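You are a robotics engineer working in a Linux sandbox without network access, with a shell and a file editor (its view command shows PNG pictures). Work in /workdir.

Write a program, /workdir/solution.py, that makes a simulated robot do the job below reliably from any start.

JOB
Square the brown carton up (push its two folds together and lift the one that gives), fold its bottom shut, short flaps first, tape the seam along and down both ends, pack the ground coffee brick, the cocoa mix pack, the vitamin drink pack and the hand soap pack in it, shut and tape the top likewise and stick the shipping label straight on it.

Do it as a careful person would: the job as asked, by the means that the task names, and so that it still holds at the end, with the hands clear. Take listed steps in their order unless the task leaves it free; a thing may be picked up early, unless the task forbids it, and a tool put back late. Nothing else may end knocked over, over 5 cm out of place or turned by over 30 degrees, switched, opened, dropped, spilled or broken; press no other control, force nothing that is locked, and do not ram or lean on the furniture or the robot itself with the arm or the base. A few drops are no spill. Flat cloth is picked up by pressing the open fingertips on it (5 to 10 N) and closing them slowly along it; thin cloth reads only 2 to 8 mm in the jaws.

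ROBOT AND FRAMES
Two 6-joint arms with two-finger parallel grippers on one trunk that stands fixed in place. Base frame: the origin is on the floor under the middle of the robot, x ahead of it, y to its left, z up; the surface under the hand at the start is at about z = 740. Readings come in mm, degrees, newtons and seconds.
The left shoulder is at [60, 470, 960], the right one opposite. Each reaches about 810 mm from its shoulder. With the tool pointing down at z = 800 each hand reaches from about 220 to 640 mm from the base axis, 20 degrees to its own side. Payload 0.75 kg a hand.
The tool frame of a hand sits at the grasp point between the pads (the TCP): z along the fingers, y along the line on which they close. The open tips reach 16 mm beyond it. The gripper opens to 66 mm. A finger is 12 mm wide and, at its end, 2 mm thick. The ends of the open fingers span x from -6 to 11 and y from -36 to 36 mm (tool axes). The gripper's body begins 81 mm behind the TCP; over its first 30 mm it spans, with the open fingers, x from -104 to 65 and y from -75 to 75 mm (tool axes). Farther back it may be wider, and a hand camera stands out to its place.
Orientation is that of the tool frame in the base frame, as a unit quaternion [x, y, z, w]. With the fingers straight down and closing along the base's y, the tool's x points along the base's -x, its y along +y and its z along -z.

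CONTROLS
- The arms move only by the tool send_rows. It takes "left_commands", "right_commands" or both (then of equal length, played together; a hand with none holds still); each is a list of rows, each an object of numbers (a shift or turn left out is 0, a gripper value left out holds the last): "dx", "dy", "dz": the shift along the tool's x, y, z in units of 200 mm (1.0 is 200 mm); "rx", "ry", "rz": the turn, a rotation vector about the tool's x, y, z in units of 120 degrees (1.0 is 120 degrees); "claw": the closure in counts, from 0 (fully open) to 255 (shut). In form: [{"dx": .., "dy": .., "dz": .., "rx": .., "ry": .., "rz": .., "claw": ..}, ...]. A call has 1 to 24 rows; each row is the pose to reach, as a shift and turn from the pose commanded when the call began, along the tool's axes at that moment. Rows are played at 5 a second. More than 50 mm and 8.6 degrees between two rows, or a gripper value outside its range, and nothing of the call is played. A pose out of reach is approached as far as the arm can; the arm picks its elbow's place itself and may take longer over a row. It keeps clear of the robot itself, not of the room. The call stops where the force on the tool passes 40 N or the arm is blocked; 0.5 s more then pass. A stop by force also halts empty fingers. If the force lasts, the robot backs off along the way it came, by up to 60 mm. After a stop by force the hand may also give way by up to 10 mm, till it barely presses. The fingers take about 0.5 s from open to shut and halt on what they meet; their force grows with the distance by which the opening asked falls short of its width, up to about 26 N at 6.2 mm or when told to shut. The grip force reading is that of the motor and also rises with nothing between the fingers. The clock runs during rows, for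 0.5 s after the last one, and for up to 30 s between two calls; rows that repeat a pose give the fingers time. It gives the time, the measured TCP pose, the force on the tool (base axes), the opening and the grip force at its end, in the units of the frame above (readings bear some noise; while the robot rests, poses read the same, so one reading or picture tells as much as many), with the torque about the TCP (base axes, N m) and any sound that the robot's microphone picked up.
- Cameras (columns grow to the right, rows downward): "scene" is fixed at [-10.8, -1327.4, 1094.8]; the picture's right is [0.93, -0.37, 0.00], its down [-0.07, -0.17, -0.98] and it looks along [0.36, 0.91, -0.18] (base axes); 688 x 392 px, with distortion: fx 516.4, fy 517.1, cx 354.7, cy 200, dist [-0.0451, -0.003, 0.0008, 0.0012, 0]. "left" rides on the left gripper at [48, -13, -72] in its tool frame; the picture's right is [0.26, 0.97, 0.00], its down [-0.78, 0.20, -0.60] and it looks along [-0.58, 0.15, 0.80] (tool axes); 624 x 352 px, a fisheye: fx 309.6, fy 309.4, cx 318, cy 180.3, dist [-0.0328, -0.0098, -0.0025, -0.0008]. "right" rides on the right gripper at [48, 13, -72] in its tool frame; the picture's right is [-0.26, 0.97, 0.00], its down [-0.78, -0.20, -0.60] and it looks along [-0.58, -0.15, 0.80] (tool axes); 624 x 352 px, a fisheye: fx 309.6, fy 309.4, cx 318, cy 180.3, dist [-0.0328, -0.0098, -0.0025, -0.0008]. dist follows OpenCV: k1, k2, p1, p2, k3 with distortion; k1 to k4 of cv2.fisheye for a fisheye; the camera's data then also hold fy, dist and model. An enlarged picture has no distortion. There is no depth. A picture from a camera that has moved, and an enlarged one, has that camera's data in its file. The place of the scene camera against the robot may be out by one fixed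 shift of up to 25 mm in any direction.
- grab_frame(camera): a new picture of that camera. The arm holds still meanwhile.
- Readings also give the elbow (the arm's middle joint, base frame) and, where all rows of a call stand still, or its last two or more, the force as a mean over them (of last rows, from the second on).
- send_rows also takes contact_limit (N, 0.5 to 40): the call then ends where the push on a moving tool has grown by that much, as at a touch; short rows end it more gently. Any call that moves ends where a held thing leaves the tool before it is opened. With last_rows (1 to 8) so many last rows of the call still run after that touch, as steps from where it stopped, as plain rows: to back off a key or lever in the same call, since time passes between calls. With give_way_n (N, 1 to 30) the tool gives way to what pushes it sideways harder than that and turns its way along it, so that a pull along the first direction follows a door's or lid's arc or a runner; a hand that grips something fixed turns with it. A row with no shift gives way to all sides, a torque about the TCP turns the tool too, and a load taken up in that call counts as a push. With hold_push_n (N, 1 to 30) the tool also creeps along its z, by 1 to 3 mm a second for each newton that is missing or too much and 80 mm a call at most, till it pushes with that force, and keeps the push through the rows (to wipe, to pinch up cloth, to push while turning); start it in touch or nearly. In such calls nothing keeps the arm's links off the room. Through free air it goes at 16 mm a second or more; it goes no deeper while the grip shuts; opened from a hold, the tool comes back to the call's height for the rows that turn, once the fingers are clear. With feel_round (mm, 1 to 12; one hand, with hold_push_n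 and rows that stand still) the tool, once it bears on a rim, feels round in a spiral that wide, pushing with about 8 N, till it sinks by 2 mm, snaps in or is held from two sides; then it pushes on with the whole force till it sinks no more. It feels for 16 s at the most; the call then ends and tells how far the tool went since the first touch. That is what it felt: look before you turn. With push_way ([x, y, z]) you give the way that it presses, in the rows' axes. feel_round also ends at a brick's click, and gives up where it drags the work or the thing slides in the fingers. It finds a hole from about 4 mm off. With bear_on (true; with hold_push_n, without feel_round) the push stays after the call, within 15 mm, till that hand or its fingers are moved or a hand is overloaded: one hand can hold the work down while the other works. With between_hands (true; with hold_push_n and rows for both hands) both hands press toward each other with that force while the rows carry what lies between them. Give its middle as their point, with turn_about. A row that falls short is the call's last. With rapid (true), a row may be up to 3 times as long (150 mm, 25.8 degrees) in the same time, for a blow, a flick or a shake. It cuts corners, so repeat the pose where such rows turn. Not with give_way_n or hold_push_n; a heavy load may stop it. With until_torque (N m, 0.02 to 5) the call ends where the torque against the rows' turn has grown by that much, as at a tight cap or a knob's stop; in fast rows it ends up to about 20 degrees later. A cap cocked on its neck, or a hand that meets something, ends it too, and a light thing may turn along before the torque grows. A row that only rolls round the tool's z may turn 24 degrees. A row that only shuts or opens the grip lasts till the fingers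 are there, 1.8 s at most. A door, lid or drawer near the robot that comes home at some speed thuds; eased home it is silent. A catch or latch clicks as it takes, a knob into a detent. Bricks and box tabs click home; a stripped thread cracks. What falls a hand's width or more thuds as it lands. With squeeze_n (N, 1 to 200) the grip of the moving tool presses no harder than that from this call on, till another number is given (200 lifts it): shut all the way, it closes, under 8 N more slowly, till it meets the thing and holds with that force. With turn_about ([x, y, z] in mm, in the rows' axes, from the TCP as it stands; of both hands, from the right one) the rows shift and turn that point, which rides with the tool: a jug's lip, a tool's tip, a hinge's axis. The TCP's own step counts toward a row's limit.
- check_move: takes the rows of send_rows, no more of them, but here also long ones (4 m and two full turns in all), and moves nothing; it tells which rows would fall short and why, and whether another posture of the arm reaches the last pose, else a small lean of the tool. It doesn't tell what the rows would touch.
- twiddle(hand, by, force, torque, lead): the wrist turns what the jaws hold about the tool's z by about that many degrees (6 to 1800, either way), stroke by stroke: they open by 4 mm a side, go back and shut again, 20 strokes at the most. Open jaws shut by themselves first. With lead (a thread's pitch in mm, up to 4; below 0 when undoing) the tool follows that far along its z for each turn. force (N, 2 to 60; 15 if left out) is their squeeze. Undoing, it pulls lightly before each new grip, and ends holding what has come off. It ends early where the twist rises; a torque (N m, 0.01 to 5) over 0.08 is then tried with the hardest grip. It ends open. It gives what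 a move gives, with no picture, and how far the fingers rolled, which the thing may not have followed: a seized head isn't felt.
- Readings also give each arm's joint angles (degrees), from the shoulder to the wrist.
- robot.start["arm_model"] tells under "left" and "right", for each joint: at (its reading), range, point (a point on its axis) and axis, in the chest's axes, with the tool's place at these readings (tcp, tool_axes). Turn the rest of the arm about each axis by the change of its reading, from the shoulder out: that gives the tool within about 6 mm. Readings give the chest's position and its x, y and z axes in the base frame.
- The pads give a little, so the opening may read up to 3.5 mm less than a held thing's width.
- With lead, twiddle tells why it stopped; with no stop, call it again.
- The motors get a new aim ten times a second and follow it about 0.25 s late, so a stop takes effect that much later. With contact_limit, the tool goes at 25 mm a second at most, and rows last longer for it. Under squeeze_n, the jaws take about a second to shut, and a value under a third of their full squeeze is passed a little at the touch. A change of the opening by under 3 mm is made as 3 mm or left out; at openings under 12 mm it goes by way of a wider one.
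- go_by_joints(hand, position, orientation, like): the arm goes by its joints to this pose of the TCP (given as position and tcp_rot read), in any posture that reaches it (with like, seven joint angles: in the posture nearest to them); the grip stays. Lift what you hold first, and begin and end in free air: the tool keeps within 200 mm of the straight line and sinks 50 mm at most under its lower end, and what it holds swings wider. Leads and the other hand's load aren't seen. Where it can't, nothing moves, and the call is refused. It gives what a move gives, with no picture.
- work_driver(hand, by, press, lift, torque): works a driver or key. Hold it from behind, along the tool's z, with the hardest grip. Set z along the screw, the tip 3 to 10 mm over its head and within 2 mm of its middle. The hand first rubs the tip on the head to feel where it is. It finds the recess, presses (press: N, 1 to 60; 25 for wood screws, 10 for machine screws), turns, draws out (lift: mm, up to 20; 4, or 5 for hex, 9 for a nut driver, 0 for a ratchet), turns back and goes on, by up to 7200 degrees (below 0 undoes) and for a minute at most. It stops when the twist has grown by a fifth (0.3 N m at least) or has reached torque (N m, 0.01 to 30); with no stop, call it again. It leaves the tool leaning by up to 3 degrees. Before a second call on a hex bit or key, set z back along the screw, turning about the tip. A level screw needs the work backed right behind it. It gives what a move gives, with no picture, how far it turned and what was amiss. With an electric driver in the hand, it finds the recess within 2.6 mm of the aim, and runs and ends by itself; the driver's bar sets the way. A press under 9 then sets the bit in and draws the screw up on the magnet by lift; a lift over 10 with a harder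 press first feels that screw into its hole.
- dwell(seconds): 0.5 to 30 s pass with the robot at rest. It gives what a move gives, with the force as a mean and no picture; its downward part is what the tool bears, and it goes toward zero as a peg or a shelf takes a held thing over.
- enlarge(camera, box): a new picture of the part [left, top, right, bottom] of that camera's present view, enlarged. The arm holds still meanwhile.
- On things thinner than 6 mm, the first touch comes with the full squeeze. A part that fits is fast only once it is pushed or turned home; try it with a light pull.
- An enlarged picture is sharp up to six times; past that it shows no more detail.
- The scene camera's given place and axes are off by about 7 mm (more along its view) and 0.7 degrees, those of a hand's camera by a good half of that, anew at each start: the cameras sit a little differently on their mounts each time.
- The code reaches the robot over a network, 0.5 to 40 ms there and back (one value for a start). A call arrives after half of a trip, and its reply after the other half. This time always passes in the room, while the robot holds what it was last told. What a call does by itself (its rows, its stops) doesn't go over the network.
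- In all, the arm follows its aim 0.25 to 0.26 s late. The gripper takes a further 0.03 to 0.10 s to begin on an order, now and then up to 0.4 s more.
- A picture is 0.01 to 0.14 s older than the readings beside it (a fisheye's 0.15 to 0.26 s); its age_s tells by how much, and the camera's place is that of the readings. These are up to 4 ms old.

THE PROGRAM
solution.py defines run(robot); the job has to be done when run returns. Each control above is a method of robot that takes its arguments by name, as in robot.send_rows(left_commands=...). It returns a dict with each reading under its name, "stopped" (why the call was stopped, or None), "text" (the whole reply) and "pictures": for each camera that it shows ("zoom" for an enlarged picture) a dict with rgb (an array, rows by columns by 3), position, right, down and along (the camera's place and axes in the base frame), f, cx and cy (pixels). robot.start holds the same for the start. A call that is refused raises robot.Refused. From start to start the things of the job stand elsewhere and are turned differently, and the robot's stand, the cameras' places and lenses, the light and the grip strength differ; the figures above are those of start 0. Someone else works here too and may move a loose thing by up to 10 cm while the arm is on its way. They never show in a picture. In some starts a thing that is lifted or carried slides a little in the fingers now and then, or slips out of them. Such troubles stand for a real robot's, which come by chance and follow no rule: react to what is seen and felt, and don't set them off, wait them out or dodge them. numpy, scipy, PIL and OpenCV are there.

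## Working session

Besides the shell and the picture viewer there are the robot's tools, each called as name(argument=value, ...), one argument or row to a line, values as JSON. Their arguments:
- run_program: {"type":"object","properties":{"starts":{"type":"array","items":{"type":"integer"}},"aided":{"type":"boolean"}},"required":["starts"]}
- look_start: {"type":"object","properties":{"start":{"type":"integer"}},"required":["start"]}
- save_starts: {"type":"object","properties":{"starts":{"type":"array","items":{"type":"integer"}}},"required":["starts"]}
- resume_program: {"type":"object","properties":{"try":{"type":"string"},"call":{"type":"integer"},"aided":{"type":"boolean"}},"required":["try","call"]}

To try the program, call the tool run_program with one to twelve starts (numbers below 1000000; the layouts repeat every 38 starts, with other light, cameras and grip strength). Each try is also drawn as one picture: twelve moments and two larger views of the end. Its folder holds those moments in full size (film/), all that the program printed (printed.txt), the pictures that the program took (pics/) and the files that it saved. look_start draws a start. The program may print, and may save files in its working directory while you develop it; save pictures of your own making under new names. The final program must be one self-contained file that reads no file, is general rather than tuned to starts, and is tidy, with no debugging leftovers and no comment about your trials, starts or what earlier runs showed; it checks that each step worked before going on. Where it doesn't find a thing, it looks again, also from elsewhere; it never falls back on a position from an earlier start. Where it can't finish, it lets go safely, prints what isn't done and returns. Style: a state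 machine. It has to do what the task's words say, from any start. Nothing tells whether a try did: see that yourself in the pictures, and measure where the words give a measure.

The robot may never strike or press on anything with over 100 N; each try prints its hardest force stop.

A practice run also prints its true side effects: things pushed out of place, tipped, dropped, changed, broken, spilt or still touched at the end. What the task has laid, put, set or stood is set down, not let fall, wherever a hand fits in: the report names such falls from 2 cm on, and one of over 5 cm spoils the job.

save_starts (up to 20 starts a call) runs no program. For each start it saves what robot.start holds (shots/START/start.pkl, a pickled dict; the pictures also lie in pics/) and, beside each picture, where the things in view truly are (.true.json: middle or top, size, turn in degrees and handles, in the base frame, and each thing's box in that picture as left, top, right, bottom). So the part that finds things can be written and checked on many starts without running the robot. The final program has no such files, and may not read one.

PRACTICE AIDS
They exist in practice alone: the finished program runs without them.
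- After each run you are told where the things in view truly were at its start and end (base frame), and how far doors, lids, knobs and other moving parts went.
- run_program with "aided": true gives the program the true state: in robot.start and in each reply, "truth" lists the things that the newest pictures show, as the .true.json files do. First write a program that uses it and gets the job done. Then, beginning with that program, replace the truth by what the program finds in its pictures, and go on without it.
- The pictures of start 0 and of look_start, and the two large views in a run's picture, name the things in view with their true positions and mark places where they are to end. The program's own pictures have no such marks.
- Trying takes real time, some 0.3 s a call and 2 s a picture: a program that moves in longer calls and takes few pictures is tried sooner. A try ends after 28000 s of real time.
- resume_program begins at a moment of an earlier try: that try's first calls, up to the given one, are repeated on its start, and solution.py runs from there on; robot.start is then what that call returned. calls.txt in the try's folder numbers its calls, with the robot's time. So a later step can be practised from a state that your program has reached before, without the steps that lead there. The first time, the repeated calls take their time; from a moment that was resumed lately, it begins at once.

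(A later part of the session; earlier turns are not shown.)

```bash
cd /workdir; cat src/a_geometry.py src/b_things.py
```

```text
"""Squares a flat carton, tapes its bottom, packs it, tapes its top and labels it.

The job is a state machine (class Job, at the end). Before it come the geometry, the model of the
things, the arms' motion and the measurements that are made in the hand cameras' pictures.
Lengths are in mm, angles in degrees and forces in N; a pose is a 4 x 4 matrix in the base frame.
"""
import copy
import itertools
import math
from collections import Counter, namedtuple
from enum import Enum, auto

import cv2
import numpy as np
from scipy.spatial.transform import Rotation

X, Y, Z = np.eye(3)
LEFT, RIGHT = "left", "right"
SIDES = (LEFT, RIGHT)
SIGN = {LEFT: 1, RIGHT: -1}
TABLE = 740.0


class Trouble(Exception):
    """A step did not go as planned."""


# ---------------------------------------------------------------------------------------------
# Geometry
# ---------------------------------------------------------------------------------------------

def vec(*values):
    return np.array(values, float)


def norm(v):
    return float(np.linalg.norm(v))


def unit(v):
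    return np.asarray(v, float) / norm(v)


def sincos(angle):
    return math.sin(math.radians(angle)), math.cos(math.radians(angle))


def wrap(angle, period=360):
    return (angle + period / 2) % period - period / 2


def rot(axis, angle):
    x, y, z = unit(axis)
    s, c = sincos(angle)
    k = 1 - c
    return np.array([[c + x * x * k, x * y * k - z * s, x * z * k + y * s],
                     [x * y * k + z * s, c + y * y * k, y * z * k - x * s],
                     [x * z * k - y * s, y * z * k + x * s, c + z * z * k]])


def turn_vector(R):
    return np.degrees(Rotation.from_matrix(R).as_rotvec())


def turn_matrix(v):
    return rot(v, norm(v)) if norm(v) > 1e-9 else np.eye(3)


def pose(place=(0, 0, 0), R=None):
    M = np.eye(4)
    M[:3, 3] = place
    if R is not None:
        M[:3, :3] = R
    return M


def flat_pose(x, y, yaw, z=TABLE):
    return pose((x, y, z), rot(Z, yaw))


def yaw_of(M):
    return math.degrees(math.atan2(M[1, 0], M[0, 0]))


def inv(M):
    return pose(-M[:3, :3].T @ M[:3, 3], M[:3, :3].T)


def at(M, points):
    return np.asarray(points, float) @ M[:3, :3].T + M[:3, 3]


def shift(M, by):
    return pose(M[:3, 3] + by, M[:3, :3])


def backed(M, distance):
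    """The tool pose M drawn back along the fingers."""
    return shift(M, -distance * M[:3, 2])


def about(M, point, axis, angle):
    R = rot(axis, angle)
    return pose(point + R @ (M[:3, 3] - point), R @ M[:3, :3])


def aim(z, x):
    """The orientation with this z axis whose x axis is nearest to x."""
    z = unit(z)
    x = unit(x - z * (x @ z))
    return np.column_stack([x, np.cross(z, x), z])


def leant(toward, angle, x):
    """Fingers down, with the hand's body leant toward a level direction."""
    s, c = sincos(angle)
    return aim(-s * unit(toward) - c * Z, x)


def placed(point, R, tool_point):
    """The tool pose with orientation R that puts a point of the tool at the given place."""
    return pose(point - R @ tool_point, R)


def gap_between(A, B):
    cosine = (np.trace(A[:3, :3].T @ B[:3, :3]) - 1) / 2
    return norm(A[:3, 3] - B[:3, 3]), math.degrees(math.acos(min(1.0, max(-1.0, cosine))))


def between(A, B, shares):
    turn = turn_vector(A[:3, :3].T @ B[:3, :3])
    return [pose(A[:3, 3] + (B[:3, 3] - A[:3, 3]) * t, A[:3, :3] @ turn_matrix(turn * t)) for t in shares]


def dense(way, step=25, turn=10):
    """Poses in small steps along a way of straight lines."""
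    poses = way[:1]
    for A, B in zip(way, way[1:]):
        count = max(1, math.ceil(max(np.divide(gap_between(A, B), (step, turn)))))
        poses += between(A, B, np.arange(1, count + 1) / count)
    return poses


def box(M, x, y, z):
    """A box that spans the given ranges in frame M, as (pose of its middle, half sizes)."""
    ranges = np.array([x, y, z], float)
    return M @ pose(ranges.mean(1)), np.abs(ranges[:, 1] - ranges[:, 0]) / 2


def grown(boxes, by):
    return [(M, half + by) for M, half in boxes]


def rod(a, b, radius):
    """A square bar from a to b."""
    R = aim(b - a, X if abs(unit(b - a)[0]) < 0.8 else Y)
    return box(pose(a, R), (-radius, radius), (-radius, radius), (0, norm(b - a)))


def skin(boxes, step=20):
    """Points all over the surface of the boxes."""
    points = []
    for M, half in boxes:
        axes = [np.linspace(-1, 1, max(2, int(math.ceil(2 * h / step)) + 1)) for h in half]
        grid = np.stack(np.meshgrid(*axes), -1).reshape(-1, 3)
        points.append(at(M, grid[np.abs(grid).max(1) > 0.999] * half))
    return np.concatenate(points)


def distances(points, M, half):
    """From each point to a box, below zero inside of it."""
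    d = np.abs((points - M[:3, 3]) @ M[:3, :3]) - half
    return np.sqrt((np.maximum(d, 0) ** 2).sum(-1)) + np.minimum(d.max(-1), 0)


def clearance(points, boxes, enough=100.0):
    """The least distance from the points to the boxes, up to enough."""
    middle = points.mean(0)
    radius = np.linalg.norm(points - middle, axis=1).max()
    for M, half in boxes:
        if distances(middle, M, half) - radius < enough:
            enough = min(enough, distances(points, M, half).min())
    return enough


def hidden(eye, points, boxes, slack=1.0):
    """Which points have a box between them and the eye."""
    way = points - eye
    end = 1 - slack / np.linalg.norm(way, axis=1)
    blocked = np.zeros(len(points), bool)
    for M, half in boxes:
        start = (eye - M[:3, 3]) @ M[:3, :3]
        along = way @ M[:3, :3]
        along = np.where(np.abs(along) < 1e-9, 1e-9, along)
        a, b = (-half - start) / along, (half - start) / along
        enter, leave = np.minimum(a, b).max(1), np.maximum(a, b).min(1)
        blocked |= (enter < leave) & (leave > 0) & (enter < end)
    return blocked


# ---------------------------------------------------------------------------------------------
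# Kinematics
# ---------------------------------------------------------------------------------------------

SHOULDER = {LEFT: vec(60, 470, 960), RIGHT: vec(60, -470, 960)}
UPPER_ARM, FOREARM, WRIST_TO_TCP = vec(60, 0, 300), 300.0, 200.0
JOINT_RANGE = np.array([[-175, 175], [-104, 70], [2, 178], [-175, 175], [-105, 126], [-175, 175]], float)
TOOL_AXES = np.array([[0, 0, 1], [0, 1, 0], [-1, 0, 0]], float)
TIP = vec(2.5, 0, 16)
OPEN, SHUT = 66.0, 0.0


def links(side, q):
    """The tool's pose, and a point on each joint's axis with that axis."""
    s = -SIGN[side]
    R0 = rot(Z, s * q[0])
    elbow = SHOULDER[side] + R0 @ rot(Y, q[1]) @ UPPER_ARM
    R2 = R0 @ rot(Y, q[1] + q[2] - 90)
    wrist = elbow + FOREARM * R2[:, 0]
    R3 = R2 @ rot(X, s * q[3])
    R5 = R3 @ rot(Y, q[4]) @ rot(X, s * q[5])
    points = np.array([SHOULDER[side], SHOULDER[side], elbow, wrist, wrist, wrist])
    axes = np.array([s * Z, R0[:, 1], R0[:, 1], s * R2[:, 0], R3[:, 1], s * R5[:, 0]])
    return pose(wrist + WRIST_TO_TCP * R5[:, 0], R5 @ TOOL_AXES), points, axes


def forward(side, q):
    return links(side, q)[0]


def jacobian(side, q):
    """The tool's shift (mm) and turn (rad) for one rad at each joint."""
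    tool, points, axes = links(side, q)
    return np.vstack([np.cross(axes, tool[:3, 3] - points).T, axes.T])


def inverse(side, M):
    """The two sets of joint angles for a tool pose; none if it is out of reach."""
    s = -SIGN[side]
    w = M[:3, 3] - WRIST_TO_TCP * M[:3, 2] - SHOULDER[side]
    upper, d = norm(UPPER_ARM), norm(w)
    if not 30 < d < upper + FOREARM - 0.1:
        return []
    bend = math.degrees(math.atan2(UPPER_ARM[0], UPPER_ARM[2]))
    q0 = math.degrees(math.atan2(w[1], w[0]))
    q1 = 90 - bend - math.degrees(math.asin(w[2] / d) + math.acos((upper**2 + d**2 - FOREARM**2) / (2 * upper * d)))
    q2 = 180 + bend - math.degrees(math.acos((upper**2 + FOREARM**2 - d**2) / (2 * upper * FOREARM)))
    R = (rot(Z, q0) @ rot(Y, q1 + q2 - 90)).T @ M[:3, :3] @ TOOL_AXES.T
    q3 = math.degrees(math.atan2(R[1, 0], -R[2, 0]))
    q4 = math.degrees(math.acos(min(1.0, max(-1.0, R[0, 0]))))
    q5 = math.degrees(math.atan2(R[0, 1], R[0, 2]))
    return [vec(s * q0, q1, q2, s * q3, q4, s * q5), vec(s * q0, q1, q2, s * wrap(q3 + 180), -q4, s * wrap(q5 + 180))]


def joint_margin(q):
    return float(np.minimum(q - JOINT_RANGE[:, 0], JOINT_RANGE[:, 1] - q).min())


def reach(side, M):
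    """How far the wrist is from the shoulder."""
    return norm(M[:3, 3] - WRIST_TO_TCP * M[:3, 2] - SHOULDER[side])


def nominal_mount(side):
    s = SIGN[side]
    return pose((48, -13 * s, -72), aim(vec(-0.58, 0.15 * s, 0.8), vec(0.26 * s, 0.97, 0)))


def finger_boxes(M, opening, spare=0.0):
    sections = (((16, 0), (-6, 11), 7), ((0, -20), (-12, 15), 15), ((-20, -40), (-17, 20), 28),
                ((-40, -81), (-22, 24), 35))
    return [box(M, (x[0] - spare, x[1] + spare), (s * (opening / 2 - spare), s * (opening / 2 + thick + spare)),
                (z[0] + spare, z[1])) for s in (-1, 1) for z, x, thick in sections]


def hand_boxes(M, opening):
    return finger_boxes(M, opening) + [
        box(M, (-30, 30), (-75, 75), (-81, -108)),      # rail
        box(M, (-104, -30), (-23, 23), (-81, -138)),    # housing
        box(M, (30, 65), (-26, 26), (-62, -111)),       # camera
        box(M, (-38, 38), (-38, 38), (-108, -225))]     # wrist


# ---------------------------------------------------------------------------------------------
# The things
# ---------------------------------------------------------------------------------------------

# A part is a box. Its kind tells which outline a picture shows of it: "solid" (its silhouette),
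# "sheet" (its broad face), "disc" (the circle on its top) or None; its tint names its colour.
Part = namedtuple("Part", "place half kind tint")


def part(M, x, y, z, kind=None, tint=None):
    return Part(*box(M, x, y, z), kind, tint)


def span(size):
    return -size / 2, size / 2


class Thing:
    """Something whose place is measured. Its first three values are x, y and yaw."""

    name = tint = top = None
    period = 360

    def __init__(self, *values):
        self.values = vec(*values)

    def frame(self, values=None):
        return flat_pose(*(self.values if values is None else values)[:3])

    def parts(self, values):
        raise NotImplementedError

    def boxes(self, values=None):
        return [(p.place, p.half) for p in self.parts(self.values if values is None else values)]

    def middle(self):
        corners = skin(self.boxes(), 500)
        return (corners.min(0) + corners.max(0)) / 2

    def doubt(self):
        """How far each value may be from where it is expected."""
        return vec(40, 40, 20)

    def reversed(self):
        return self.changed(np.r_[self.values[:2], wrap(self.values[2] + 180)])

    def changed(self, values):
        twin = copy.copy(self)
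        twin.values = np.array(values, float)
        return twin


class Pack(Thing):
    period = 180

    def __init__(self, name, tint, size):
        super().__init__(0, 0, 0)
        self.name, self.tint, self.size = name, tint, size
        self.floor, self.packed = TABLE, False

    @property
    def top(self):
        return self.floor + self.size[2]

    def opening(self):
        return min(OPEN, self.size[1] + 14)

    def frame(self, values=None):
        return flat_pose(*(self.values if values is None else values), self.floor)

    def parts(self, values):
        return [part(self.frame(values), span(self.size[0]), span(self.size[1]), (0, self.size[2]), "solid", self.tint)]


class Feeder(Thing):
    """The label feeder. Its frame is under the label's middle, with x from the free end into the feeder."""

    name, tint, top, period = "label feeder", "white", TABLE + 75.5, 180
    LABEL = (114, 76)

    def __init__(self):
        super().__init__(0, 0, 0)
        self.has_label = True

    def parts(self, values):
        M = self.frame(values)
        label = part(M, span(self.LABEL[0]), span(self.LABEL[1]), (75, 75.5), "sheet", self.tint)
        return [part(M, (-33, 85), span(120), (0, 74))] + [label] * self.has_label


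class Gun(Thing):
    """The tape gun. Its frame is in the roller's middle, with x from the handle toward the roller."""

    name, tint, top = "tape gun", "red", TABLE + 52
    WEIGHT, CENTRE = 4.1, vec(-125, 48, 0)

    def __init__(self):
        super().__init__(0, 0, 0)

    def frame(self, values=None):
        return flat_pose(*(self.values if values is None else values), TABLE + 29)

    def parts(self, values):
        M = self.frame(values)
        roll = M @ pose((-104, 60, 0))
        return [part(roll, span(76), span(76), (22, 24), "disc", self.tint),
                part(M, (-293, -165), (22.5, 44.5), span(32), "solid", self.tint),
                part(roll, span(100), span(100), (-29, 22)),
                part(M, (-50, 11), (-11, 30), span(56))]


class Carton(Thing):
    """The carton. Its values: x, y, yaw, the angle between its walls, and the inward angles of the four upper flaps.

    Lying, its frame is under the front wall's middle, with x toward the fold that gives and y toward the top
    flaps. Standing, it is under the carton's middle, with x along the seam, away from the robot.
    """

    name, tint, top, period = "carton", "card", TABLE + 10, 180
    LENGTH, WIDTH, HEIGHT, FLAP, BOARD = 220, 150, 101, 76, 3.6
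    WALL, FAR, NEAR, LEFT_FLAP, RIGHT_FLAP = 3, 4, 5, 6, 7
    LONG_FLAP = {LEFT: LEFT_FLAP, RIGHT: RIGHT_FLAP}

    def __init__(self):
        super().__init__(0, 0, 0, 2, 0, 0, 0, 0)
        self.stance = "flat"    # then "tube" (lying), "upturned" (standing on its top flaps) and "upright"

    def lies(self):
        return self.stance in ("flat", "tube")

    def rim(self):
        """The height of the upper long flaps' hinges over the table."""
        return self.HEIGHT + (2.5 if self.stance == "upright" else self.FLAP)

    def mouth(self, values=None):
        """The frame in the middle between the upper long flaps' hinges, or, lying, between the bottom flaps'."""
        values = self.values if values is None else values
        if not self.lies():
            return self.frame(values) @ pose(self.rim() * Z)
        s, c = sincos(values[self.WALL])
        middle = (c * self.WIDTH / 2, -self.HEIGHT / 2, self.BOARD + s * self.WIDTH / 2)
        return self.frame(values) @ pose(middle, rot(X, 90))

    def doubt(self):
        return np.r_[40, 40, 20, {"flat": [0] * 5, "tube": [20] + [0] * 4}.get(self.stance, [8] + [20] * 4)]

    def hinges(self, values=None):
        """For each upper flap, its hinge's frame (x along it, y inward, z up) and its wall's length."""
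        values = self.values if values is None else values
        s, c = sincos(values[self.WALL])
        along, across, mouth = X * self.LENGTH / 2, vec(c, s, 0) * self.WIDTH / 2, self.mouth(values)
        sides = {self.FAR: (along - 4 * Z, across), self.NEAR: (-along - 4 * Z, -across),
                 self.LEFT_FLAP: (across, -along), self.RIGHT_FLAP: (-across, along)}
        return {flap: (mouth @ pose(middle, aim(Z, half)) @ pose(-self.BOARD / 2 * Y), 2 * norm(half))
                for flap, (middle, half) in sides.items()}

    def flap(self, flap, angle=None):
        """An upper flap's frame, at its present or at another angle: x along its hinge, z toward its edge."""
        return self.hinges()[flap][0] @ pose(R=rot(X, -(self.values[flap] if angle is None else angle)))

    def moved(self, spot, stance=None, wall=None, flaps=None):
        """The carton as it would be at another spot (x, y, yaw) or in another shape."""
        twin = self.changed(np.r_[spot, self.values[self.WALL] if wall is None else wall,
                                  self.values[self.FAR:] if flaps is None else flaps])
        twin.stance = stance or self.stance
        return twin

    def centred(self, middle, yaw):
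        """The flat carton with the middle of its outline at this place."""
        return self.moved((*(middle[:2] - rot(Z, yaw)[:2, 0] * self.WIDTH / 2), yaw))

    def reversed(self):
        """The flat carton that has the same outline, but lies the other way round."""
        return self.centred(self.middle(), wrap(self.values[2] + 180))

    def parts(self, values):
        parts, board = [], span(self.BOARD)
        for flap, (hinge, length) in self.hinges(values).items():
            height = self.HEIGHT - (0 if length > self.WIDTH + 1 else 8)
            upper = hinge @ pose(R=rot(X, -values[flap]))
            lower = hinge @ pose(-height * Z, rot(X, 90 if self.stance == "upright" else 0))
            parts += [part(hinge, span(length), board, (-height, 0), "sheet", self.tint),
                      part(upper, span(length - 6), board, (0, self.FLAP), "sheet", self.tint),
                      part(lower, span(length - 6), board, (-self.FLAP, 0), "sheet", self.tint)]
        return parts


class Held(Thing):
    """A thing in a hand. Its values are the shift and turn, in the tool's frame, by which it has slid."""

    def __init__(self, thing, arm):
        super().__init__(*np.zeros(6))
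        self.thing, self.arm, self.name, self.tint = thing.changed(thing.values), arm, thing.name, thing.tint
        self.taken = inv(arm.tool()) @ thing.frame()

    def centre(self):
        """The jaws have brought a pack's sides in line with their own."""
        R = self.taken[:3, :3]
        self.taken = pose(self.taken[:3, 3] * (1, 0, 1), aim(R[:, 2] * (1, 0, 1), R[:, 0] * (1, 0, 1)))

    def in_tool(self, values=None):
        values = self.values if values is None else values
        return pose(values[:3], turn_matrix(values[3:])) @ self.taken

    def frame(self, values=None):
        return self.arm.tool() @ self.in_tool(values)

    def hand_for(self, M):
        """The tool pose that brings the thing's frame to M."""
        return M @ inv(self.in_tool())

    def parts(self, values):
        M = self.frame(values) @ inv(self.thing.frame())
        return [p._replace(place=M @ p.place) for p in self.thing.parts(self.thing.values)]

    def doubt(self):
        return vec(8, 2, 8, 3, 10, 3)
```

```bash
cd /workdir; cat src/c_rig.py
```

```text
# ---------------------------------------------------------------------------------------------
# The arms
# ---------------------------------------------------------------------------------------------

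FRICTION = vec(0.13, 1.12, 0.47, 0.12, 0.2, 0.15)   # degrees by which a joint trails its command
STIFFNESS = vec(2.8, 4.5, 4.3, 0.9, 1.45, 0.25)     # N m for a degree
SAGGING_WEIGHTS = (21.6, 2.85, 2.3)                 # N that bend the arm, at elbow, wrist and TCP
ROW_LENGTH, ROW_TURN, ROW_JOINT_TURN, ROWS_PER_CALL = 49.0, 8.5, 10.0, 24
SWEEP = vec(8, 8, 6, 3, 4, 2)                       # about how many mm the hand moves for a degree
ROOM = 24.0                                         # kept between a travelling hand and all else


class Stopped(Trouble):
    """The robot ended a move early."""


def tool_pose(side, q, errors):
    """The true tool pose; errors: six joint offsets, the shoulder's shift, the camera's shift and turn."""
    return shift(forward(side, q + errors[:6]), errors[6:9])


def camera_pose(side, q, errors):
    return tool_pose(side, q, errors) @ nominal_mount(side) @ pose(errors[9:12], turn_matrix(errors[12:15]))


class Arm:
    """What is known of one arm: its readings, its errors and what it was last told."""

    def __init__(self, side, reply):
        self.side = side
        self.errors = np.zeros(15)
        self.trim = np.zeros(6)     # added to the joint goals so that the arm comes to rest on them
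        self.drift = np.zeros(6)    # the way each joint last turned, -1 to 1
        self.forces = []            # (force, point of the tool) that the arm is to exert
        self.held = None            # what it carries
        self.opening = OPEN
        self.card = (0.22, 0.32)    # the carton's colour in this hand's camera
        self.read(reply)
        self.rest_here()

    def read(self, reply):
        side = self.side
        self.reported = pose(reply[side + "_position"], Rotation.from_quat(reply[side + "_tcp_rot"]).as_matrix())
        q = np.delete(np.array(reply[side + "_joint angles"], float), 2)
        J = np.radians(jacobian(side, q)[:3])
        miss = self.reported[:3, 3] - forward(side, q)[:3, 3]
        self.q = q + np.clip(J.T @ np.linalg.solve(J @ J.T + np.eye(3), miss), -0.1, 0.1)
        self.force = np.array(reply.get(side + "_mean force", reply[side + "_wrist_force"]), float)
        self.width = reply[side + "_grip_width"]

    def rest_here(self):
        """Takes the present pose for the commanded one, as the robot does after a stop."""
        self.commanded = self.reported
        self.goal_q = self.q.copy()
        self.aimed_q = self.goal_q + self.trim

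    def tool(self, q=None):
        return tool_pose(self.side, self.q if q is None else q, self.errors)

    def goal(self):
        return self.tool(self.goal_q)

    def lag(self):
        return self.tool()[:3, 3] - self.goal()[:3, 3]

    def exert(self, force=None, point=(0, 0, 0)):
        self.forces = [] if force is None else [(force, point)]

    def postures(self, M):
        return [q - self.errors[:6] for q in inverse(self.side, shift(M, -self.errors[6:9]))]

    def follow(self, poses, q):
        """The joint angles for a row of poses, each as near as can be to those before."""
        track = []
        for M in poses:
            options = [q + wrap(option - q) for option in self.postures(M)]
            if not options:
                raise Trouble(f"the {self.side} arm cannot reach {M[:3, 3].round()}")
            q = min(options, key=lambda option: np.abs(option - q).sum())
            if joint_margin(q) < 2:
                raise Trouble(f"the {self.side} arm meets a joint's limit at {M[:3, 3].round()}")
            track.append(q)
        return track

    def command(self, q):
        """The pose to command so that the soft joints come to q and exert the wanted forces."""
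        aimed = q + self.trim
        self.drift = np.clip(self.drift + (aimed - self.aimed_q) / 0.12, -1, 1)
        self.goal_q, self.aimed_q = q, aimed
        M, joints, axes = links(self.side, q + self.errors[:6])
        loads = [(weight * Z, place, upto) for weight, place, upto
                 in zip(SAGGING_WEIGHTS, (joints[2], joints[3], M[:3, 3]), (2, 3, 6))]
        loads += [(force, at(M, point), 6) for force, point in self.forces]
        torques = sum((np.cross(place - joints, force) * axes).sum(1) * (np.arange(6) < upto) / 1000
                      for force, place, upto in loads)
        return forward(self.side, aimed + self.drift * FRICTION + torques / STIFFNESS)

    def posture_for(self, way):
        """The best joint angles to begin a way with, and how awkward the way is; None if it cannot be gone."""
        poses, options = dense(way), []
        for q in self.postures(way[0]):
            try:
                track = np.array([q] + self.follow(poses, q))
            except Trouble:
                continue
            strains = (15 - min(joint_margin(q) for q in track), np.abs(np.diff(track, axis=0)).max() - 20,
                       max(reach(self.side, M) for M in poses) - 550, 16 - np.abs(track[:, 4]).min())
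            options.append((np.abs(q - self.goal_q).sum() / 4 + np.maximum(strains, 0) @ (10, 3, 2, 6), q))
        return min(options, key=lambda option: option[0], default=None)

    def body(self, opening=None):
        """The boxes of the hand and of what it carries, in the tool's frame."""
        carried = [(inv(self.tool()) @ place, half) for place, half in self.held.boxes()] if self.held else []
        return hand_boxes(np.eye(4), self.opening if opening is None else opening) + carried

    def forearm(self, q):
        return links(self.side, q + self.errors[:6])[1][2:4] + self.errors[6:9]

    def boxes(self):
        return [(self.tool() @ place, half) for place, half in self.body()] + [rod(*self.forearm(self.q), 38)]

    def route(self, goal, obstacles, opening=None):
        """Postures that lead to the goal with room to spare; only near its ends may a route pass closer."""
        start, points = self.goal_q, skin(self.body(opening) + self.body(), 25)

        def room(q):
            forearm = np.linspace(*self.forearm(q), 8)
            return min(clearance(at(self.tool(q), points), obstacles, 40), clearance(forearm, obstacles, 80) - 40)

        def raised(q, height):
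            options = self.postures(shift(self.tool(q), height * Z))
            return min(options, key=lambda option: np.abs(option - q).sum(), default=q - height / 8 * np.eye(6)[1])

        def shortfall(corners, bearable):
            track = np.concatenate([np.linspace(a, b, 2 + int(np.abs(b - a) @ SWEEP / 30))
                                    for a, b in zip(corners, corners[1:])])
            worst = 0
            for q in track[rng.permutation(len(track))]:
                wanted = min([ROOM] + [gap - 3 + np.abs(q - end) @ SWEEP / 8 for end, gap in ends])
                worst = max(worst, wanted - room(q) if joint_margin(q) > 2 else 1e3)
                if worst >= bearable:
                    break
            return worst

        rng, ends = np.random.default_rng(1), [(q, room(q)) for q in (start, goal)]
        routes = [[]] + [[raised(start, a), raised(goal, b)] for a in (0, 60, 140, 240) for b in (0, 60, 140, 240)]
        for _ in range(60):
            via = start + (goal - start) * rng.random(6) + rng.normal((0, -20, -5, 0, 0, 0), (18, 15, 20, 25, 25, 25))
            routes.append([raised(start, rng.uniform(0, 150)), via, raised(goal, rng.uniform(0, 150))])
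        routes.sort(key=lambda vias: (np.abs(np.diff([start] + vias + [goal], axis=0)) @ SWEEP).sum())
        best, least = None, ROOM / 2
        for vias in routes:
            missing = shortfall([start] + vias + [goal], least)
            if missing < least:
                best, least = vias + [goal], missing
            if least == 0:
                break
        if best is None:
            raise Trouble(f"the {self.side} arm has no free way to {self.tool(goal)[:3, 3].round()}")
        return best


def other(side):
    return RIGHT if side == LEFT else LEFT


def listed(poses):
    return poses if isinstance(poses, list) else [poses]


class Rig:
    """Moves the two arms in true base coordinates."""

    def __init__(self, robot):
        self.robot = robot
        self.arms = {side: Arm(side, robot.start) for side in SIDES}
        self.heard = []

    def __getitem__(self, side):
        return self.arms[side]

    def call(self, name, **arguments):
        try:
            reply = getattr(self.robot, name)(**arguments)
        except self.robot.Refused as refusal:
            raise Trouble(f"{name} was refused: {refusal}") from refusal
        if "left_position" in reply:
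            for arm in self.arms.values():
                arm.read(reply)
        self.heard += [line for line in reply["text"].split("\n") if line.startswith("heard")]
        return reply

    def wake(self, side):
        """A short move by joints, after which the commanded pose is known."""
        arm = self[side]
        M = shift(arm.reported, 10 * Z)
        self.call("go_by_joints", hand=side, position=M[:3, 3].tolist(), like=np.insert(arm.q, 2, 0).tolist(),
                  orientation=Rotation.from_matrix(M[:3, :3]).as_quat().tolist())
        arm.rest_here()
        arm.commanded = M

    def play(self, tracks, openings=None, **options):
        """Plays joint goals, one a row. An opening is one value or a list with one for each row."""
        count = max(len(track) for track in tracks.values())
        steps = {side: [] for side in tracks}
        last = {side: self[side].commanded for side in tracks}
        row, short = 0, False
        while row < count or short:
            short = False
            for side, track in tracks.items():
                M = self[side].command(track[min(row, len(track) - 1)])
                length, turn = gap_between(last[side], M)
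                excess = max(length / ROW_LENGTH, turn / ROW_TURN)
                if excess > 1:
                    M, short = between(last[side], M, [1 / excess])[0], True
                wanted = listed((openings or {}).get(side, [None]))
                steps[side].append((M, wanted[min(row, len(wanted) - 1)]))
                last[side] = M
            row += 1
        for first in range(0, row, ROWS_PER_CALL):
            self.send({side: steps[side][first:first + ROWS_PER_CALL] for side in tracks}, options)

    def send(self, steps, options):
        commands = {}
        for side, poses in steps.items():
            arm, rows = self[side], []
            for M, opening in poses:
                D = inv(arm.commanded) @ M
                row = dict(zip(("dx", "dy", "dz", "rx", "ry", "rz"),
                               np.r_[D[:3, 3] / 200, turn_vector(D[:3, :3]) / 120].tolist()))
                if opening is not None:
                    arm.opening = float(np.clip(opening, SHUT, OPEN))
                    row["claw"] = 255 * (1 - arm.opening / OPEN)
                rows.append(row)
            commands[side + "_commands"] = rows
        reply = self.call("send_rows", **commands, **options)
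        for side, poses in steps.items():
            self[side].commanded = poses[-1][0]
            if reply["stopped"]:
                self[side].rest_here()
        if reply["stopped"]:
            raise Stopped(reply["stopped"])

    def move(self, ways, step=30, turn=6.5, openings=None, **options):
        """Straight lines through the poses of each side, by step mm and turn degrees a row at most."""
        ways = {side: listed(way) for side, way in ways.items()}
        tracks = {side: [self[side].goal_q] for side in ways}
        for leg in range(max(len(way) for way in ways.values())):
            ends = {side: (self[side].tool(tracks[side][-1]), way[min(leg, len(way) - 1)]) for side, way in ways.items()}
            gaps = np.array([gap_between(*pair) for pair in ends.values()])
            count = max(1, math.ceil((gaps / (step, turn)).max() - 1e-3))
            for _ in range(3):
                shares = np.arange(1, count + 1) / count
                legs = {side: self[side].follow(between(*ends[side], shares), tracks[side][-1]) for side in ways}
                fastest = max(np.abs(np.diff([tracks[side][-1]] + legs[side], axis=0)).max() for side in ways)
                if fastest < 1.5 * ROW_JOINT_TURN:
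                    break
                count *= 2
            for side in ways:
                tracks[side] += legs[side]
        self.play({side: track[1:] for side, track in tracks.items()}, openings, **options)

    def swing(self, routes, step=36, openings=None):
        """Straight lines in joint space through the postures of each side."""
        fine, rows = {}, {}
        for side, route in routes.items():
            corners = [self[side].goal_q] + list(route)
            fine[side] = np.concatenate([np.linspace(a, b, 25) for a, b in zip(corners, corners[1:])])
            tools = [self[side].tool(q) for q in fine[side]]
            costs = np.array([gap_between(A, B) for A, B in zip(tools, tools[1:])]) / (step, step / 5)
            joints = np.abs(np.diff(fine[side], axis=0)).max(1) / ROW_JOINT_TURN
            rows[side] = np.r_[0, np.cumsum(np.maximum(costs.max(1), joints) + 1e-9)]
        count = max(1, math.ceil(max(r[-1] for r in rows.values())))
        shares = np.arange(1, count + 1) / count
        self.play({side: list(np.column_stack([np.interp(shares * rows[side][-1], rows[side], joint)
                                               for joint in fine[side].T])) for side in routes}, openings)

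    def travel(self, side, q, obstacles, opening=None, step=36):
        route = self[side].route(q, obstacles + self[other(side)].boxes(), opening)
        self.swing({side: route}, step, None if opening is None else {side: opening})

    def stay(self, sides, rows=1, openings=None, **options):
        self.play({side: [self[side].goal_q] * rows for side in sides}, openings, **options)

    def grip(self, side, opening, rows=2, **options):
        self.stay([side], rows, {side: opening}, **options)

    def settle(self, *sides, within=1.5):
        """Trims the commands till the tools rest on their goals. For hands that touch nothing."""
        for _ in range(3):
            off = []
            for side in sides:
                arm = self[side]
                now, goal = arm.tool(), arm.goal()
                length, turn = gap_between(now, goal)
                if length > within or turn > within / 1.5:
                    weights = vec(1, 1, 1, 150, 150, 150)
                    miss = np.r_[goal[:3, 3] - now[:3, 3], np.radians(turn_vector(goal[:3, :3] @ now[:3, :3].T))]
                    J = jacobian(side, arm.goal_q) * weights[:, None]
                    change = np.degrees(np.linalg.solve(J.T @ J + 30**2 * np.eye(6), J.T @ (miss * weights)))
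                    arm.trim = np.clip(arm.trim + change, -4, 4)
                    off.append(side)
            if not off:
                return
            self.stay(off)

    def picture(self, side):
        return self.call("grab_frame", camera=side)["pictures"][side]
```

```bash
cd /workdir; cat src/d_sight.py
```

```text
# ---------------------------------------------------------------------------------------------
# Measuring in pictures
# ---------------------------------------------------------------------------------------------

def above(value, limit, softness):
    return np.clip(0.5 + (value - limit) / softness, 0, 1)


def chroma(rgb):
    logs = np.log(rgb + 4)
    return logs[..., 0] - logs[..., 1], logs[..., 1] - logs[..., 2]


def card_chroma(views):
    """The carton's colour as one camera shows it: the densest bright tan in its pictures."""
    rgb = np.concatenate([view.rgb for view in views])
    a, b = chroma(rgb)
    bright = (rgb[..., 0] > 110) & (rgb[..., 0] < 248)
    counts, a_bins, b_bins = np.histogram2d(a[bright], b[bright], (70, 90), ((0.05, 0.4), (0.15, 0.6)),
                                            weights=rgb[..., 1][bright] ** 2)
    i, j = np.unravel_index(cv2.GaussianBlur(counts, (0, 0), 1.5).argmax(), counts.shape)
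    return a_bins[i] + 0.0025, b_bins[j] + 0.0025


def tint_map(rgb, card, tint):
    """How much each pixel has the named colour, 0 to 1. Colours are told relative to the carton's."""
    a, b = chroma(rgb)
    burnt = rgb.min(2) > 235
    a, b, light = np.where(burnt, -0.21, a - card[0]), np.where(burnt, -0.31, b - card[1]), rgb.max(2)
    redness = a - 0.75 * b
    tests = {
        "card": lambda: (above(0.06, redness, 0.04), above(b, -0.11, 0.05), above(0.2, b, 0.1), above(a, -0.26, 0.1)),
        "wood": lambda: (above(redness, 0.06, 0.04), above(0.32, redness, 0.1), above(0.22, b, 0.1), above(b, -0.3, 0.1)),
        "yellow": lambda: (above(-0.15, redness, 0.06), above(b, 0.1, 0.1), above(0.2 * b - 0.05, a, 0.05), above(a, -0.35, 0.08)),
        "orange": lambda: (above(b, 0.11, 0.06), above(a, 0.2 * b - 0.05, 0.05), above(b + 0.15, a, 0.1)),
        "purple": lambda: (above(-0.5, b, 0.15), above(redness, 0.33, 0.1)),
        "green": lambda: (above(-0.36, a, 0.15), above(b, -0.3, 0.1)),
        "red": lambda: (above(redness, 0.5, 0.2), above(0.25, b, 0.1), above(b, -0.5, 0.1)),
        "white": lambda: (above(-0.19, b, 0.06), above(-0.12, a, 0.06), above(a, -0.36, 0.06), above(light, 160, 40)),
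    }[tint]()
    result = np.prod(tests + (above(light, 30, 20),), axis=0).astype(np.float32)
    return result if tint in ("card", "wood", "red") else without_lettering(result)


def without_lettering(shares):
    """Fills each patch of a tint up to its convex hull."""
    mask = cv2.morphologyEx((shares > 0.5).astype(np.uint8), cv2.MORPH_OPEN, np.ones((3, 3)))
    mask = cv2.morphologyEx(mask, cv2.MORPH_CLOSE, cv2.getStructuringElement(cv2.MORPH_ELLIPSE, (9, 9)))
    filled = np.zeros_like(shares)
    for patch in cv2.findContours(mask, cv2.RETR_EXTERNAL, cv2.CHAIN_APPROX_SIMPLE)[0]:
        cv2.fillConvexPoly(filled, cv2.convexHull(patch), 1)
    return np.maximum(shares, cv2.erode(filled, np.ones((3, 3))))


def sample(image, pixels):
    """The image's values at the pixels (columns, rows); zero outside of it."""
    shape, count = pixels.shape[:-1], pixels.size // 2
    grid = np.zeros((-(-max(count, 1) // 1000) * 1000, 2), np.float32)
    grid[:count] = np.clip(pixels.reshape(-1, 2), -9, 9999)
    values = cv2.remap(image, grid.reshape(-1, 1000, 2), None, cv2.INTER_LINEAR)
    return values.reshape(-1, *image.shape[2:])[:count].reshape(shape + image.shape[2:])


class View:
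    """A picture of a hand's camera, with where the arms stood for it."""

    def __init__(self, picture, rig, side):
        self.arm, self.q = rig[side], rig[side].q.copy()
        self.rgb = cv2.GaussianBlur(picture["rgb"].astype(np.float32), (0, 0), 0.7)
        self.focus, self.middle = vec(picture["f"], picture["fy"]), vec(picture["cx"], picture["cy"])
        self.distortion = np.r_[picture["dist"][::-1], 1]
        self.jitter = np.zeros(6)
        self.tints = {}
        self.free = self.free_pixels(rig)

    def camera(self, errors=None, jitter=None):
        jitter = self.jitter if jitter is None else jitter
        errors = self.arm.errors if errors is None else errors
        return camera_pose(self.arm.side, self.q, errors) @ pose(jitter[:3], turn_matrix(jitter[3:]))

    def eye(self):
        return self.camera()[:3, 3]

    def project(self, points, camera=None):
        camera = self.camera() if camera is None else camera
        local = (points - camera[:3, 3]) @ camera[:3, :3]
        radius = np.hypot(local[..., 0], local[..., 1]) + 1e-9
        angle = np.minimum(np.arctan2(radius, local[..., 2]), 1.4)
        return self.middle + self.focus * local[..., :2] * (angle * np.polyval(self.distortion, angle**2) / radius)[..., None]

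    def rays(self, pixels):
        flat = (pixels - self.middle) / self.focus
        radius = np.linalg.norm(flat, axis=-1) + 1e-9
        angle = np.minimum(radius, 1.2)
        for _ in range(8):
            angle = np.minimum(radius / np.polyval(self.distortion, angle**2), 1.4)
        local = np.concatenate([flat * (np.sin(angle) / radius)[..., None], np.cos(angle)[..., None]], -1)
        return local @ self.camera()[:3, :3].T

    def free_pixels(self, rig):
        """1 where the picture shows neither the robot nor the lens's rim."""
        height, width = self.rgb.shape[:2]
        grid = np.stack(np.meshgrid(np.arange(2, width, 4), np.arange(2, height, 4)), -1).astype(float)
        opening = max(self.arm.width, 0)
        screens = finger_boxes(self.arm.tool(), opening, 2) + rig[other(self.arm.side)].boxes()
        covered = hidden(self.eye(), self.eye() + 500 * self.rays(grid).reshape(-1, 3), screens).reshape(grid.shape[:2])
        covered |= np.linalg.norm(grid - self.middle, axis=-1) > 303
        covered = cv2.dilate(covered.astype(np.uint8), np.ones((3, 3)))
        return cv2.resize(1 - covered, (width, height), interpolation=cv2.INTER_NEAREST).astype(np.float32)

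    def tint(self, name):
        if name not in self.tints:
            self.tints[name] = tint_map(self.rgb, self.arm.card, name)
        return self.tints[name]

    def sees(self, points, screens=()):
        return (sample(self.free, self.project(points)) > 0.99) & ~hidden(self.eye(), points, screens)


def contour(piece, eye, spacing):
    """Points on a part's outline as the eye sees it, with the outline's direction, in the part's frame."""
    half, local = piece.half, at(inv(piece.place), eye)
    if piece.kind == "disc":
        angles = np.linspace(0, 2 * np.pi, max(12, int(2 * np.pi * half[0] / spacing)), endpoint=False)
        ring = np.column_stack([np.cos(angles), np.sin(angles), 0 * angles])
        return ring * half[0] + Z * half[2] * np.sign(local[2]), np.cross(Z, ring)
    points, ways, thin = [], [], int(np.argmin(half))
    for k in range(3):
        i, j = (k + 1) % 3, (k + 2) % 3
        count = max(1, round(2 * half[k] / spacing))
        for si, sj in ((1, 1), (1, -1), (-1, 1), (-1, -1)):
            if piece.kind == "solid":
                shown = (si * local[i] > half[i]) != (sj * local[j] > half[j])
            else:
                shown = k != thin and (si if thin == i else sj) * local[thin] > 0
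            if shown:
                edge = np.zeros((count, 3))
                edge[:, i], edge[:, j] = si * half[i], sj * half[j]
                edge[:, k] = ((np.arange(count) + 0.5) / count * 2 - 1) * half[k]
                points.append(edge)
                ways.append(np.tile(np.eye(3)[k], (count, 1)))
    return (np.concatenate(points), np.concatenate(ways)) if points else (np.zeros((0, 3)), np.zeros((0, 3)))


class Outline:
    """The visible outline of one thing in one view, as points that are tied to its parts."""

    def __init__(self, view, thing, screens, spacing=9):
        self.view, self.thing = view, thing
        camera, parts = view.camera(), thing.parts(thing.values)
        eye = camera[:3, 3]
        found = [(i, *contour(p, eye, max(3, spacing * norm(p.place[:3, 3] - eye) / 310)))
                 for i, p in enumerate(parts) if p.kind]
        self.owner = np.concatenate([np.full(len(points), i) for i, points, _ in found])
        self.local = np.concatenate([points for _, points, _ in found])
        places = np.array([p.place for p in parts])[self.owner]
        points = self.points(parts)
        ways = np.einsum("nij,nj->ni", places[:, :3, :3], np.concatenate([ways for _, _, ways in found]))
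        outward = np.cross(ways, points - eye)
        outward /= np.linalg.norm(outward, axis=1, keepdims=True) + 1e-9
        outward *= np.where(((points - places[:, :3, 3]) * outward).sum(1) < 0, -1, 1)[:, None]
        own = [(p.place, p.half) for p in parts if p.kind != "disc"]
        keep = view.sees(points + 0.7 * outward, own + list(screens)) & (np.linalg.norm(points - eye, axis=1) < 650)
        self.owner, self.local, self.outward = self.owner[keep], self.local[keep], outward[keep]
        points, ways = points[keep], ways[keep]
        tinted = [(p.place, p.half) for p in parts if p.kind]
        self.outer = ~hidden(eye, eye + 9 * (points + 5 * self.outward - eye), tinted)
        self.pixels = view.project(points, camera)
        along = view.project(points + ways, camera) - self.pixels
        along /= np.linalg.norm(along, axis=1, keepdims=True) + 1e-9
        self.normals = np.column_stack([-along[:, 1], along[:, 0]])
        flip = ((view.project(points + self.outward, camera) - self.pixels) * self.normals).sum(1) < 0
        self.normals[flip] *= -1

    def points(self, parts):
        places = np.array([p.place for p in parts])[self.owner]
        return np.einsum("nij,nj->ni", places[:, :3, :3], self.local) + places[:, :3, 3]

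    def edges(self, radius, plain):
        """For each point, how far outward the picture's edge lies (pixels), and whether one was found.

        An edge is a change of colour where the thing's tint ends; plain is the weight of other changes.
        """
        step = 0.5 if radius < 8 else 1.0
        side = round(3 / step)
        offsets = step * np.arange(-round(radius / step) - side, round(radius / step) + side + 1)
        grid = self.pixels[:, None] + offsets[:, None] * self.normals[:, None]
        along = (self.normals[:, ::-1] * (1, -1))[:, None]
        colours = sum(sample(self.view.rgb, grid + k * along) for k in (-1.5, 0, 1.5)) / 3
        tints = np.cumsum(sample(self.view.tint(self.thing.tint), grid), 1)
        free = sample(self.view.free, grid) > 0.99
        count = len(offsets) - 2 * side

        def moved(array, by):
            return array[:, side + by:side + by + count]

        near = max(1, round(0.5 / step))
        change = np.linalg.norm(moved(colours, near) - moved(colours, -near), axis=2) / (2 * near * step)
        change /= moved(colours, 0).mean(2) + 30
        ending = (moved(tints, -1) - moved(tints, -side) - moved(tints, side - 1) + moved(tints, 0)) / (side - 1)
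        window = 1 - 0.5 * (offsets[side:-side] / radius) ** 2
        score = np.sqrt(change) * (plain + np.maximum(ending, 0)) * window * (moved(free, -side) & moved(free, side))
        rows, best = np.arange(len(score)), score.argmax(1)
        found = (score[rows, best] > 0.05) & (change[rows, best] > 0.025) & (best > 0) & (best < count - 1)
        for _ in range(2):
            best = np.clip(best, 1, count - 2)
            best = best - 1 + np.column_stack([change[rows, best + k] for k in (-1, 0, 1)]).argmax(1)
        best = np.clip(best, 1, count - 2)
        a, b, c = (change[rows, best + k] for k in (-1, 0, 1))
        return offsets[side + best] + step * np.clip(0.5 * (a - c) / np.minimum(a - 2 * b + c, -1e-9), -1, 1), found


ERROR_DOUBT = np.r_[[2.5] * 6, [15] * 3, [3.5] * 3, [0.45] * 3]
JITTER_DOUBT = vec(0.4, 0.4, 0.4, 0.08, 0.08, 0.08)


def fit(views, things, radii, screens=(), calibrate=False, plain=0.0):
    """Moves the things, and with calibrate the arms' errors too, till their outlines lie on the pictures' edges.

    Returns, for each thing, how many points of its silhouette lie on an edge and how many are in view.
    """
    arms = list(dict.fromkeys(view.arm for view in views)) if calibrate else []
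    blocks = [(thing, "values", thing.values.copy(), thing.doubt()) for thing in things]
    blocks += [(arm, "errors", np.zeros(15), ERROR_DOUBT) for arm in arms]
    blocks += [(view, "jitter", np.zeros(6), JITTER_DOUBT) for view in views]
    ends = np.cumsum([len(block[2]) for block in blocks])
    columns = {block[0]: np.arange(end - len(block[2]), end) for block, end in zip(blocks, ends)}
    expected, doubt = (np.concatenate([block[i] for block in blocks]) for i in (2, 3))
    support = {}
    for radius in radii:
        now = np.concatenate([getattr(owner, name) for owner, name, _, _ in blocks])
        variants = {thing: [thing.parts(thing.values + 0.02 * e) for e in np.vstack([0 * thing.values, np.eye(len(thing.values))])]
                    for thing in things}
        slopes, misses, support = [], [], {thing: np.zeros(2, int) for thing in things}
        for view in views:
            camera = view.camera()
            cameras = [(columns[view][i], view.camera(jitter=view.jitter + 0.02 * e)) for i, e in enumerate(np.eye(6))]
            if calibrate:
                cameras += [(columns[view.arm][i], view.camera(view.arm.errors + 0.02 * e)) for i, e in enumerate(np.eye(15))]
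            for thing in things:
                others = [(p.place, p.half) for o in things if o is not thing for p in variants[o][0]]
                outline = Outline(view, thing, others + list(screens))
                if len(outline.pixels) < 4:
                    continue
                offsets, found = outline.edges(radius, plain)
                support[thing] += (outline.outer & found & (np.abs(offsets) < 1.5)).sum(), outline.outer.sum()
                points = outline.points(variants[thing][0])
                moves = [(column, view.project(points, moved)) for column, moved in cameras]
                moves += [(column, view.project(outline.points(parts), camera))
                          for column, parts in zip(columns[thing], variants[thing][1:])]
                slope = np.zeros((len(points), len(now)))
                for column, pixels in moves:
                    slope[:, column] = ((pixels - outline.pixels) * outline.normals).sum(1) / 0.02
                slopes.append(slope[found] * doubt)
                misses.append(offsets[found])
        if not slopes:
            break
        A, b, noise = np.concatenate(slopes), np.concatenate(misses), max(0.7, radius / 4)
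        back = (expected - now) / np.maximum(doubt, 1e-9)
        change, weights = np.zeros(len(now)), np.ones(len(b))
        for widen in (3, 2, 1, 1, 1):
            weights = 1 / (1 + ((b - A @ change) / (noise * widen)) ** 2) / (2 * noise) ** 2
            change = np.linalg.solve(A.T @ (A * weights[:, None]) + np.eye(len(now)), A.T @ (weights * b) + back)
        for owner, name, _, _ in blocks:
            setattr(owner, name, (now + change * doubt)[columns[owner]])
    return support


Area = namedtuple("Area", "x y step")
WHOLE_TABLE = Area(np.arange(120, 860, 4.0), np.arange(-900, 760, 4.0), 4.0)


def area_round(place, radius, step=3.0):
    return Area(*(np.arange(middle - radius, middle + radius, step) for middle in place[:2]), step)


def cells_of(area, height):
    return np.stack(np.meshgrid(area.x, area.y, [height], indexing="ij"), -1)[:, :, 0]


def top_view(views, tint, height, area, screens=()):
    """A map of the level plane at this height: how much each cell has the tint, and by how many views it is seen."""
    points = cells_of(area, height).reshape(-1, 3)
    total, count = np.zeros((2, len(points)))
    for view in views:
        near = np.flatnonzero(np.linalg.norm(points - view.eye(), axis=1) < 2.6 * (view.eye()[2] - height))
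        near = near[view.sees(points[near], screens)]
        total[near] += sample(view.tint(tint), view.project(points[near]))
        count[near] += 1
    return (total / np.maximum(count, 1)).reshape(len(area.x), -1), count.reshape(len(area.x), -1)


def find(thing, views, area, taken=()):
    """Puts the thing where its footprint best matches the views from above. Returns the match, up to 1.

    Its middle is not looked for in the boxes that are taken.
    """
    shares, count = top_view(views, thing.tint, thing.top, area)
    shares *= np.minimum(count, 2) / min(2, len(views))
    allowed = np.all([distances(cells_of(area, TABLE + 10), *b) > 0 for b in taken], 0)
    tinted = [p for p in thing.parts(np.r_[0, 0, 0, thing.values[3:]]) if p.kind]
    corners = skin([(p.place, p.half) for p in tinted], 500)
    middle = np.r_[(corners.min(0) + corners.max(0))[:2] / 2, 0]
    cells = int(np.linalg.norm((corners - middle)[:, :2], axis=1).max() / area.step) + 6
    grid = cells_of(Area(*[np.arange(-cells, cells + 1) * area.step] * 2, area.step), 0)
    best = -1
    for yaw in range(0, thing.period, 5):
        inside = np.zeros(grid.shape[:2], np.uint8)
        for p in tinted:
            local = (grid @ rot(Z, yaw) + middle + p.place[2, 3] * Z - p.place[:3, 3]) @ p.place[:3, :3]
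            inside |= np.hypot(local[..., 0], local[..., 1]) < p.half[0] if p.kind == "disc" else \
                (np.abs(local) < p.half + 1).all(-1)
        ring = cv2.dilate(inside, np.ones((9, 9))) - inside
        match = cv2.filter2D(shares, -1, inside / inside.sum() - 0.8 * ring / ring.sum(), borderType=cv2.BORDER_CONSTANT)
        match = np.where(allowed, match, -1)
        if match.max() > best:
            best = match.max()
            i, j = np.unravel_index(match.argmax(), match.shape)
            thing.values = np.r_[vec(area.x[i], area.y[j]) - (rot(Z, yaw) @ middle)[:2], yaw, thing.values[3:]]
    return best


def slit_darkness(carton, views):
    """How much darker a flat carton is where the slits between its upper flaps should be, than beside them."""
    along = Carton.WIDTH - Carton.LENGTH / 2 + np.arange(-12, 12.1, 1.0)
    across = np.r_[-118:-58:4, 60:120:4]
    points = at(carton.frame(), np.stack(np.meshgrid(along, across, [10], indexing="ij"), -1).reshape(-1, 3))
    dips = [0]
    for view in views:
        seen = view.sees(points).reshape(len(along), -1).all(0)
        if seen.sum() > 5:
            profile = sample(view.rgb, view.project(points)).mean(1).reshape(len(along), -1)[:, seen].mean(1)
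            dips.append(1 - profile.min() / np.median(profile))
    return np.mean(dips)


def table_limits(views):
    """The table's near and left edges, and boxes for the leaflet that stands at its back."""
    area = WHOLE_TABLE
    wood, count = top_view(views, "wood", TABLE, area)

    def edge(profile, places, low, high, otherwise):
        steps = np.convolve(profile, np.r_[[0.2] * 5, [-0.2] * 5], "same") * ((places > low) & (places < high))
        return places[steps.argmax()] if steps.max() > 0.25 else otherwise

    middle, beside = np.abs(area.y + 100) < 350, np.abs(area.x - 480) < 180
    near = edge(np.percentile(wood[:, middle], 60, axis=1), area.x, 150, 340, 200)
    left = edge(-np.percentile(wood[beside], 60, axis=0), area.y, 180, 700, 450)
    last = np.array([area.x[(column > 0.2) & (area.x < 830)].max(initial=0) for column in wood.T])
    blocked = (last > 520) & (last < 800) & (area.y > -700) & (area.y < left - 50) & (count[area.x < 830][-1] > 0)
    leaflet = [box(pose((last[band][blocked[band]].min(), area.y[band].mean(), TABLE), rot(Y, 25)), (0, 150), span(100), (0, 330))
               for band in np.array_split(np.arange(len(last)), len(last) // 20) if blocked[band].sum() > 4]
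    return near, left, leaflet
```

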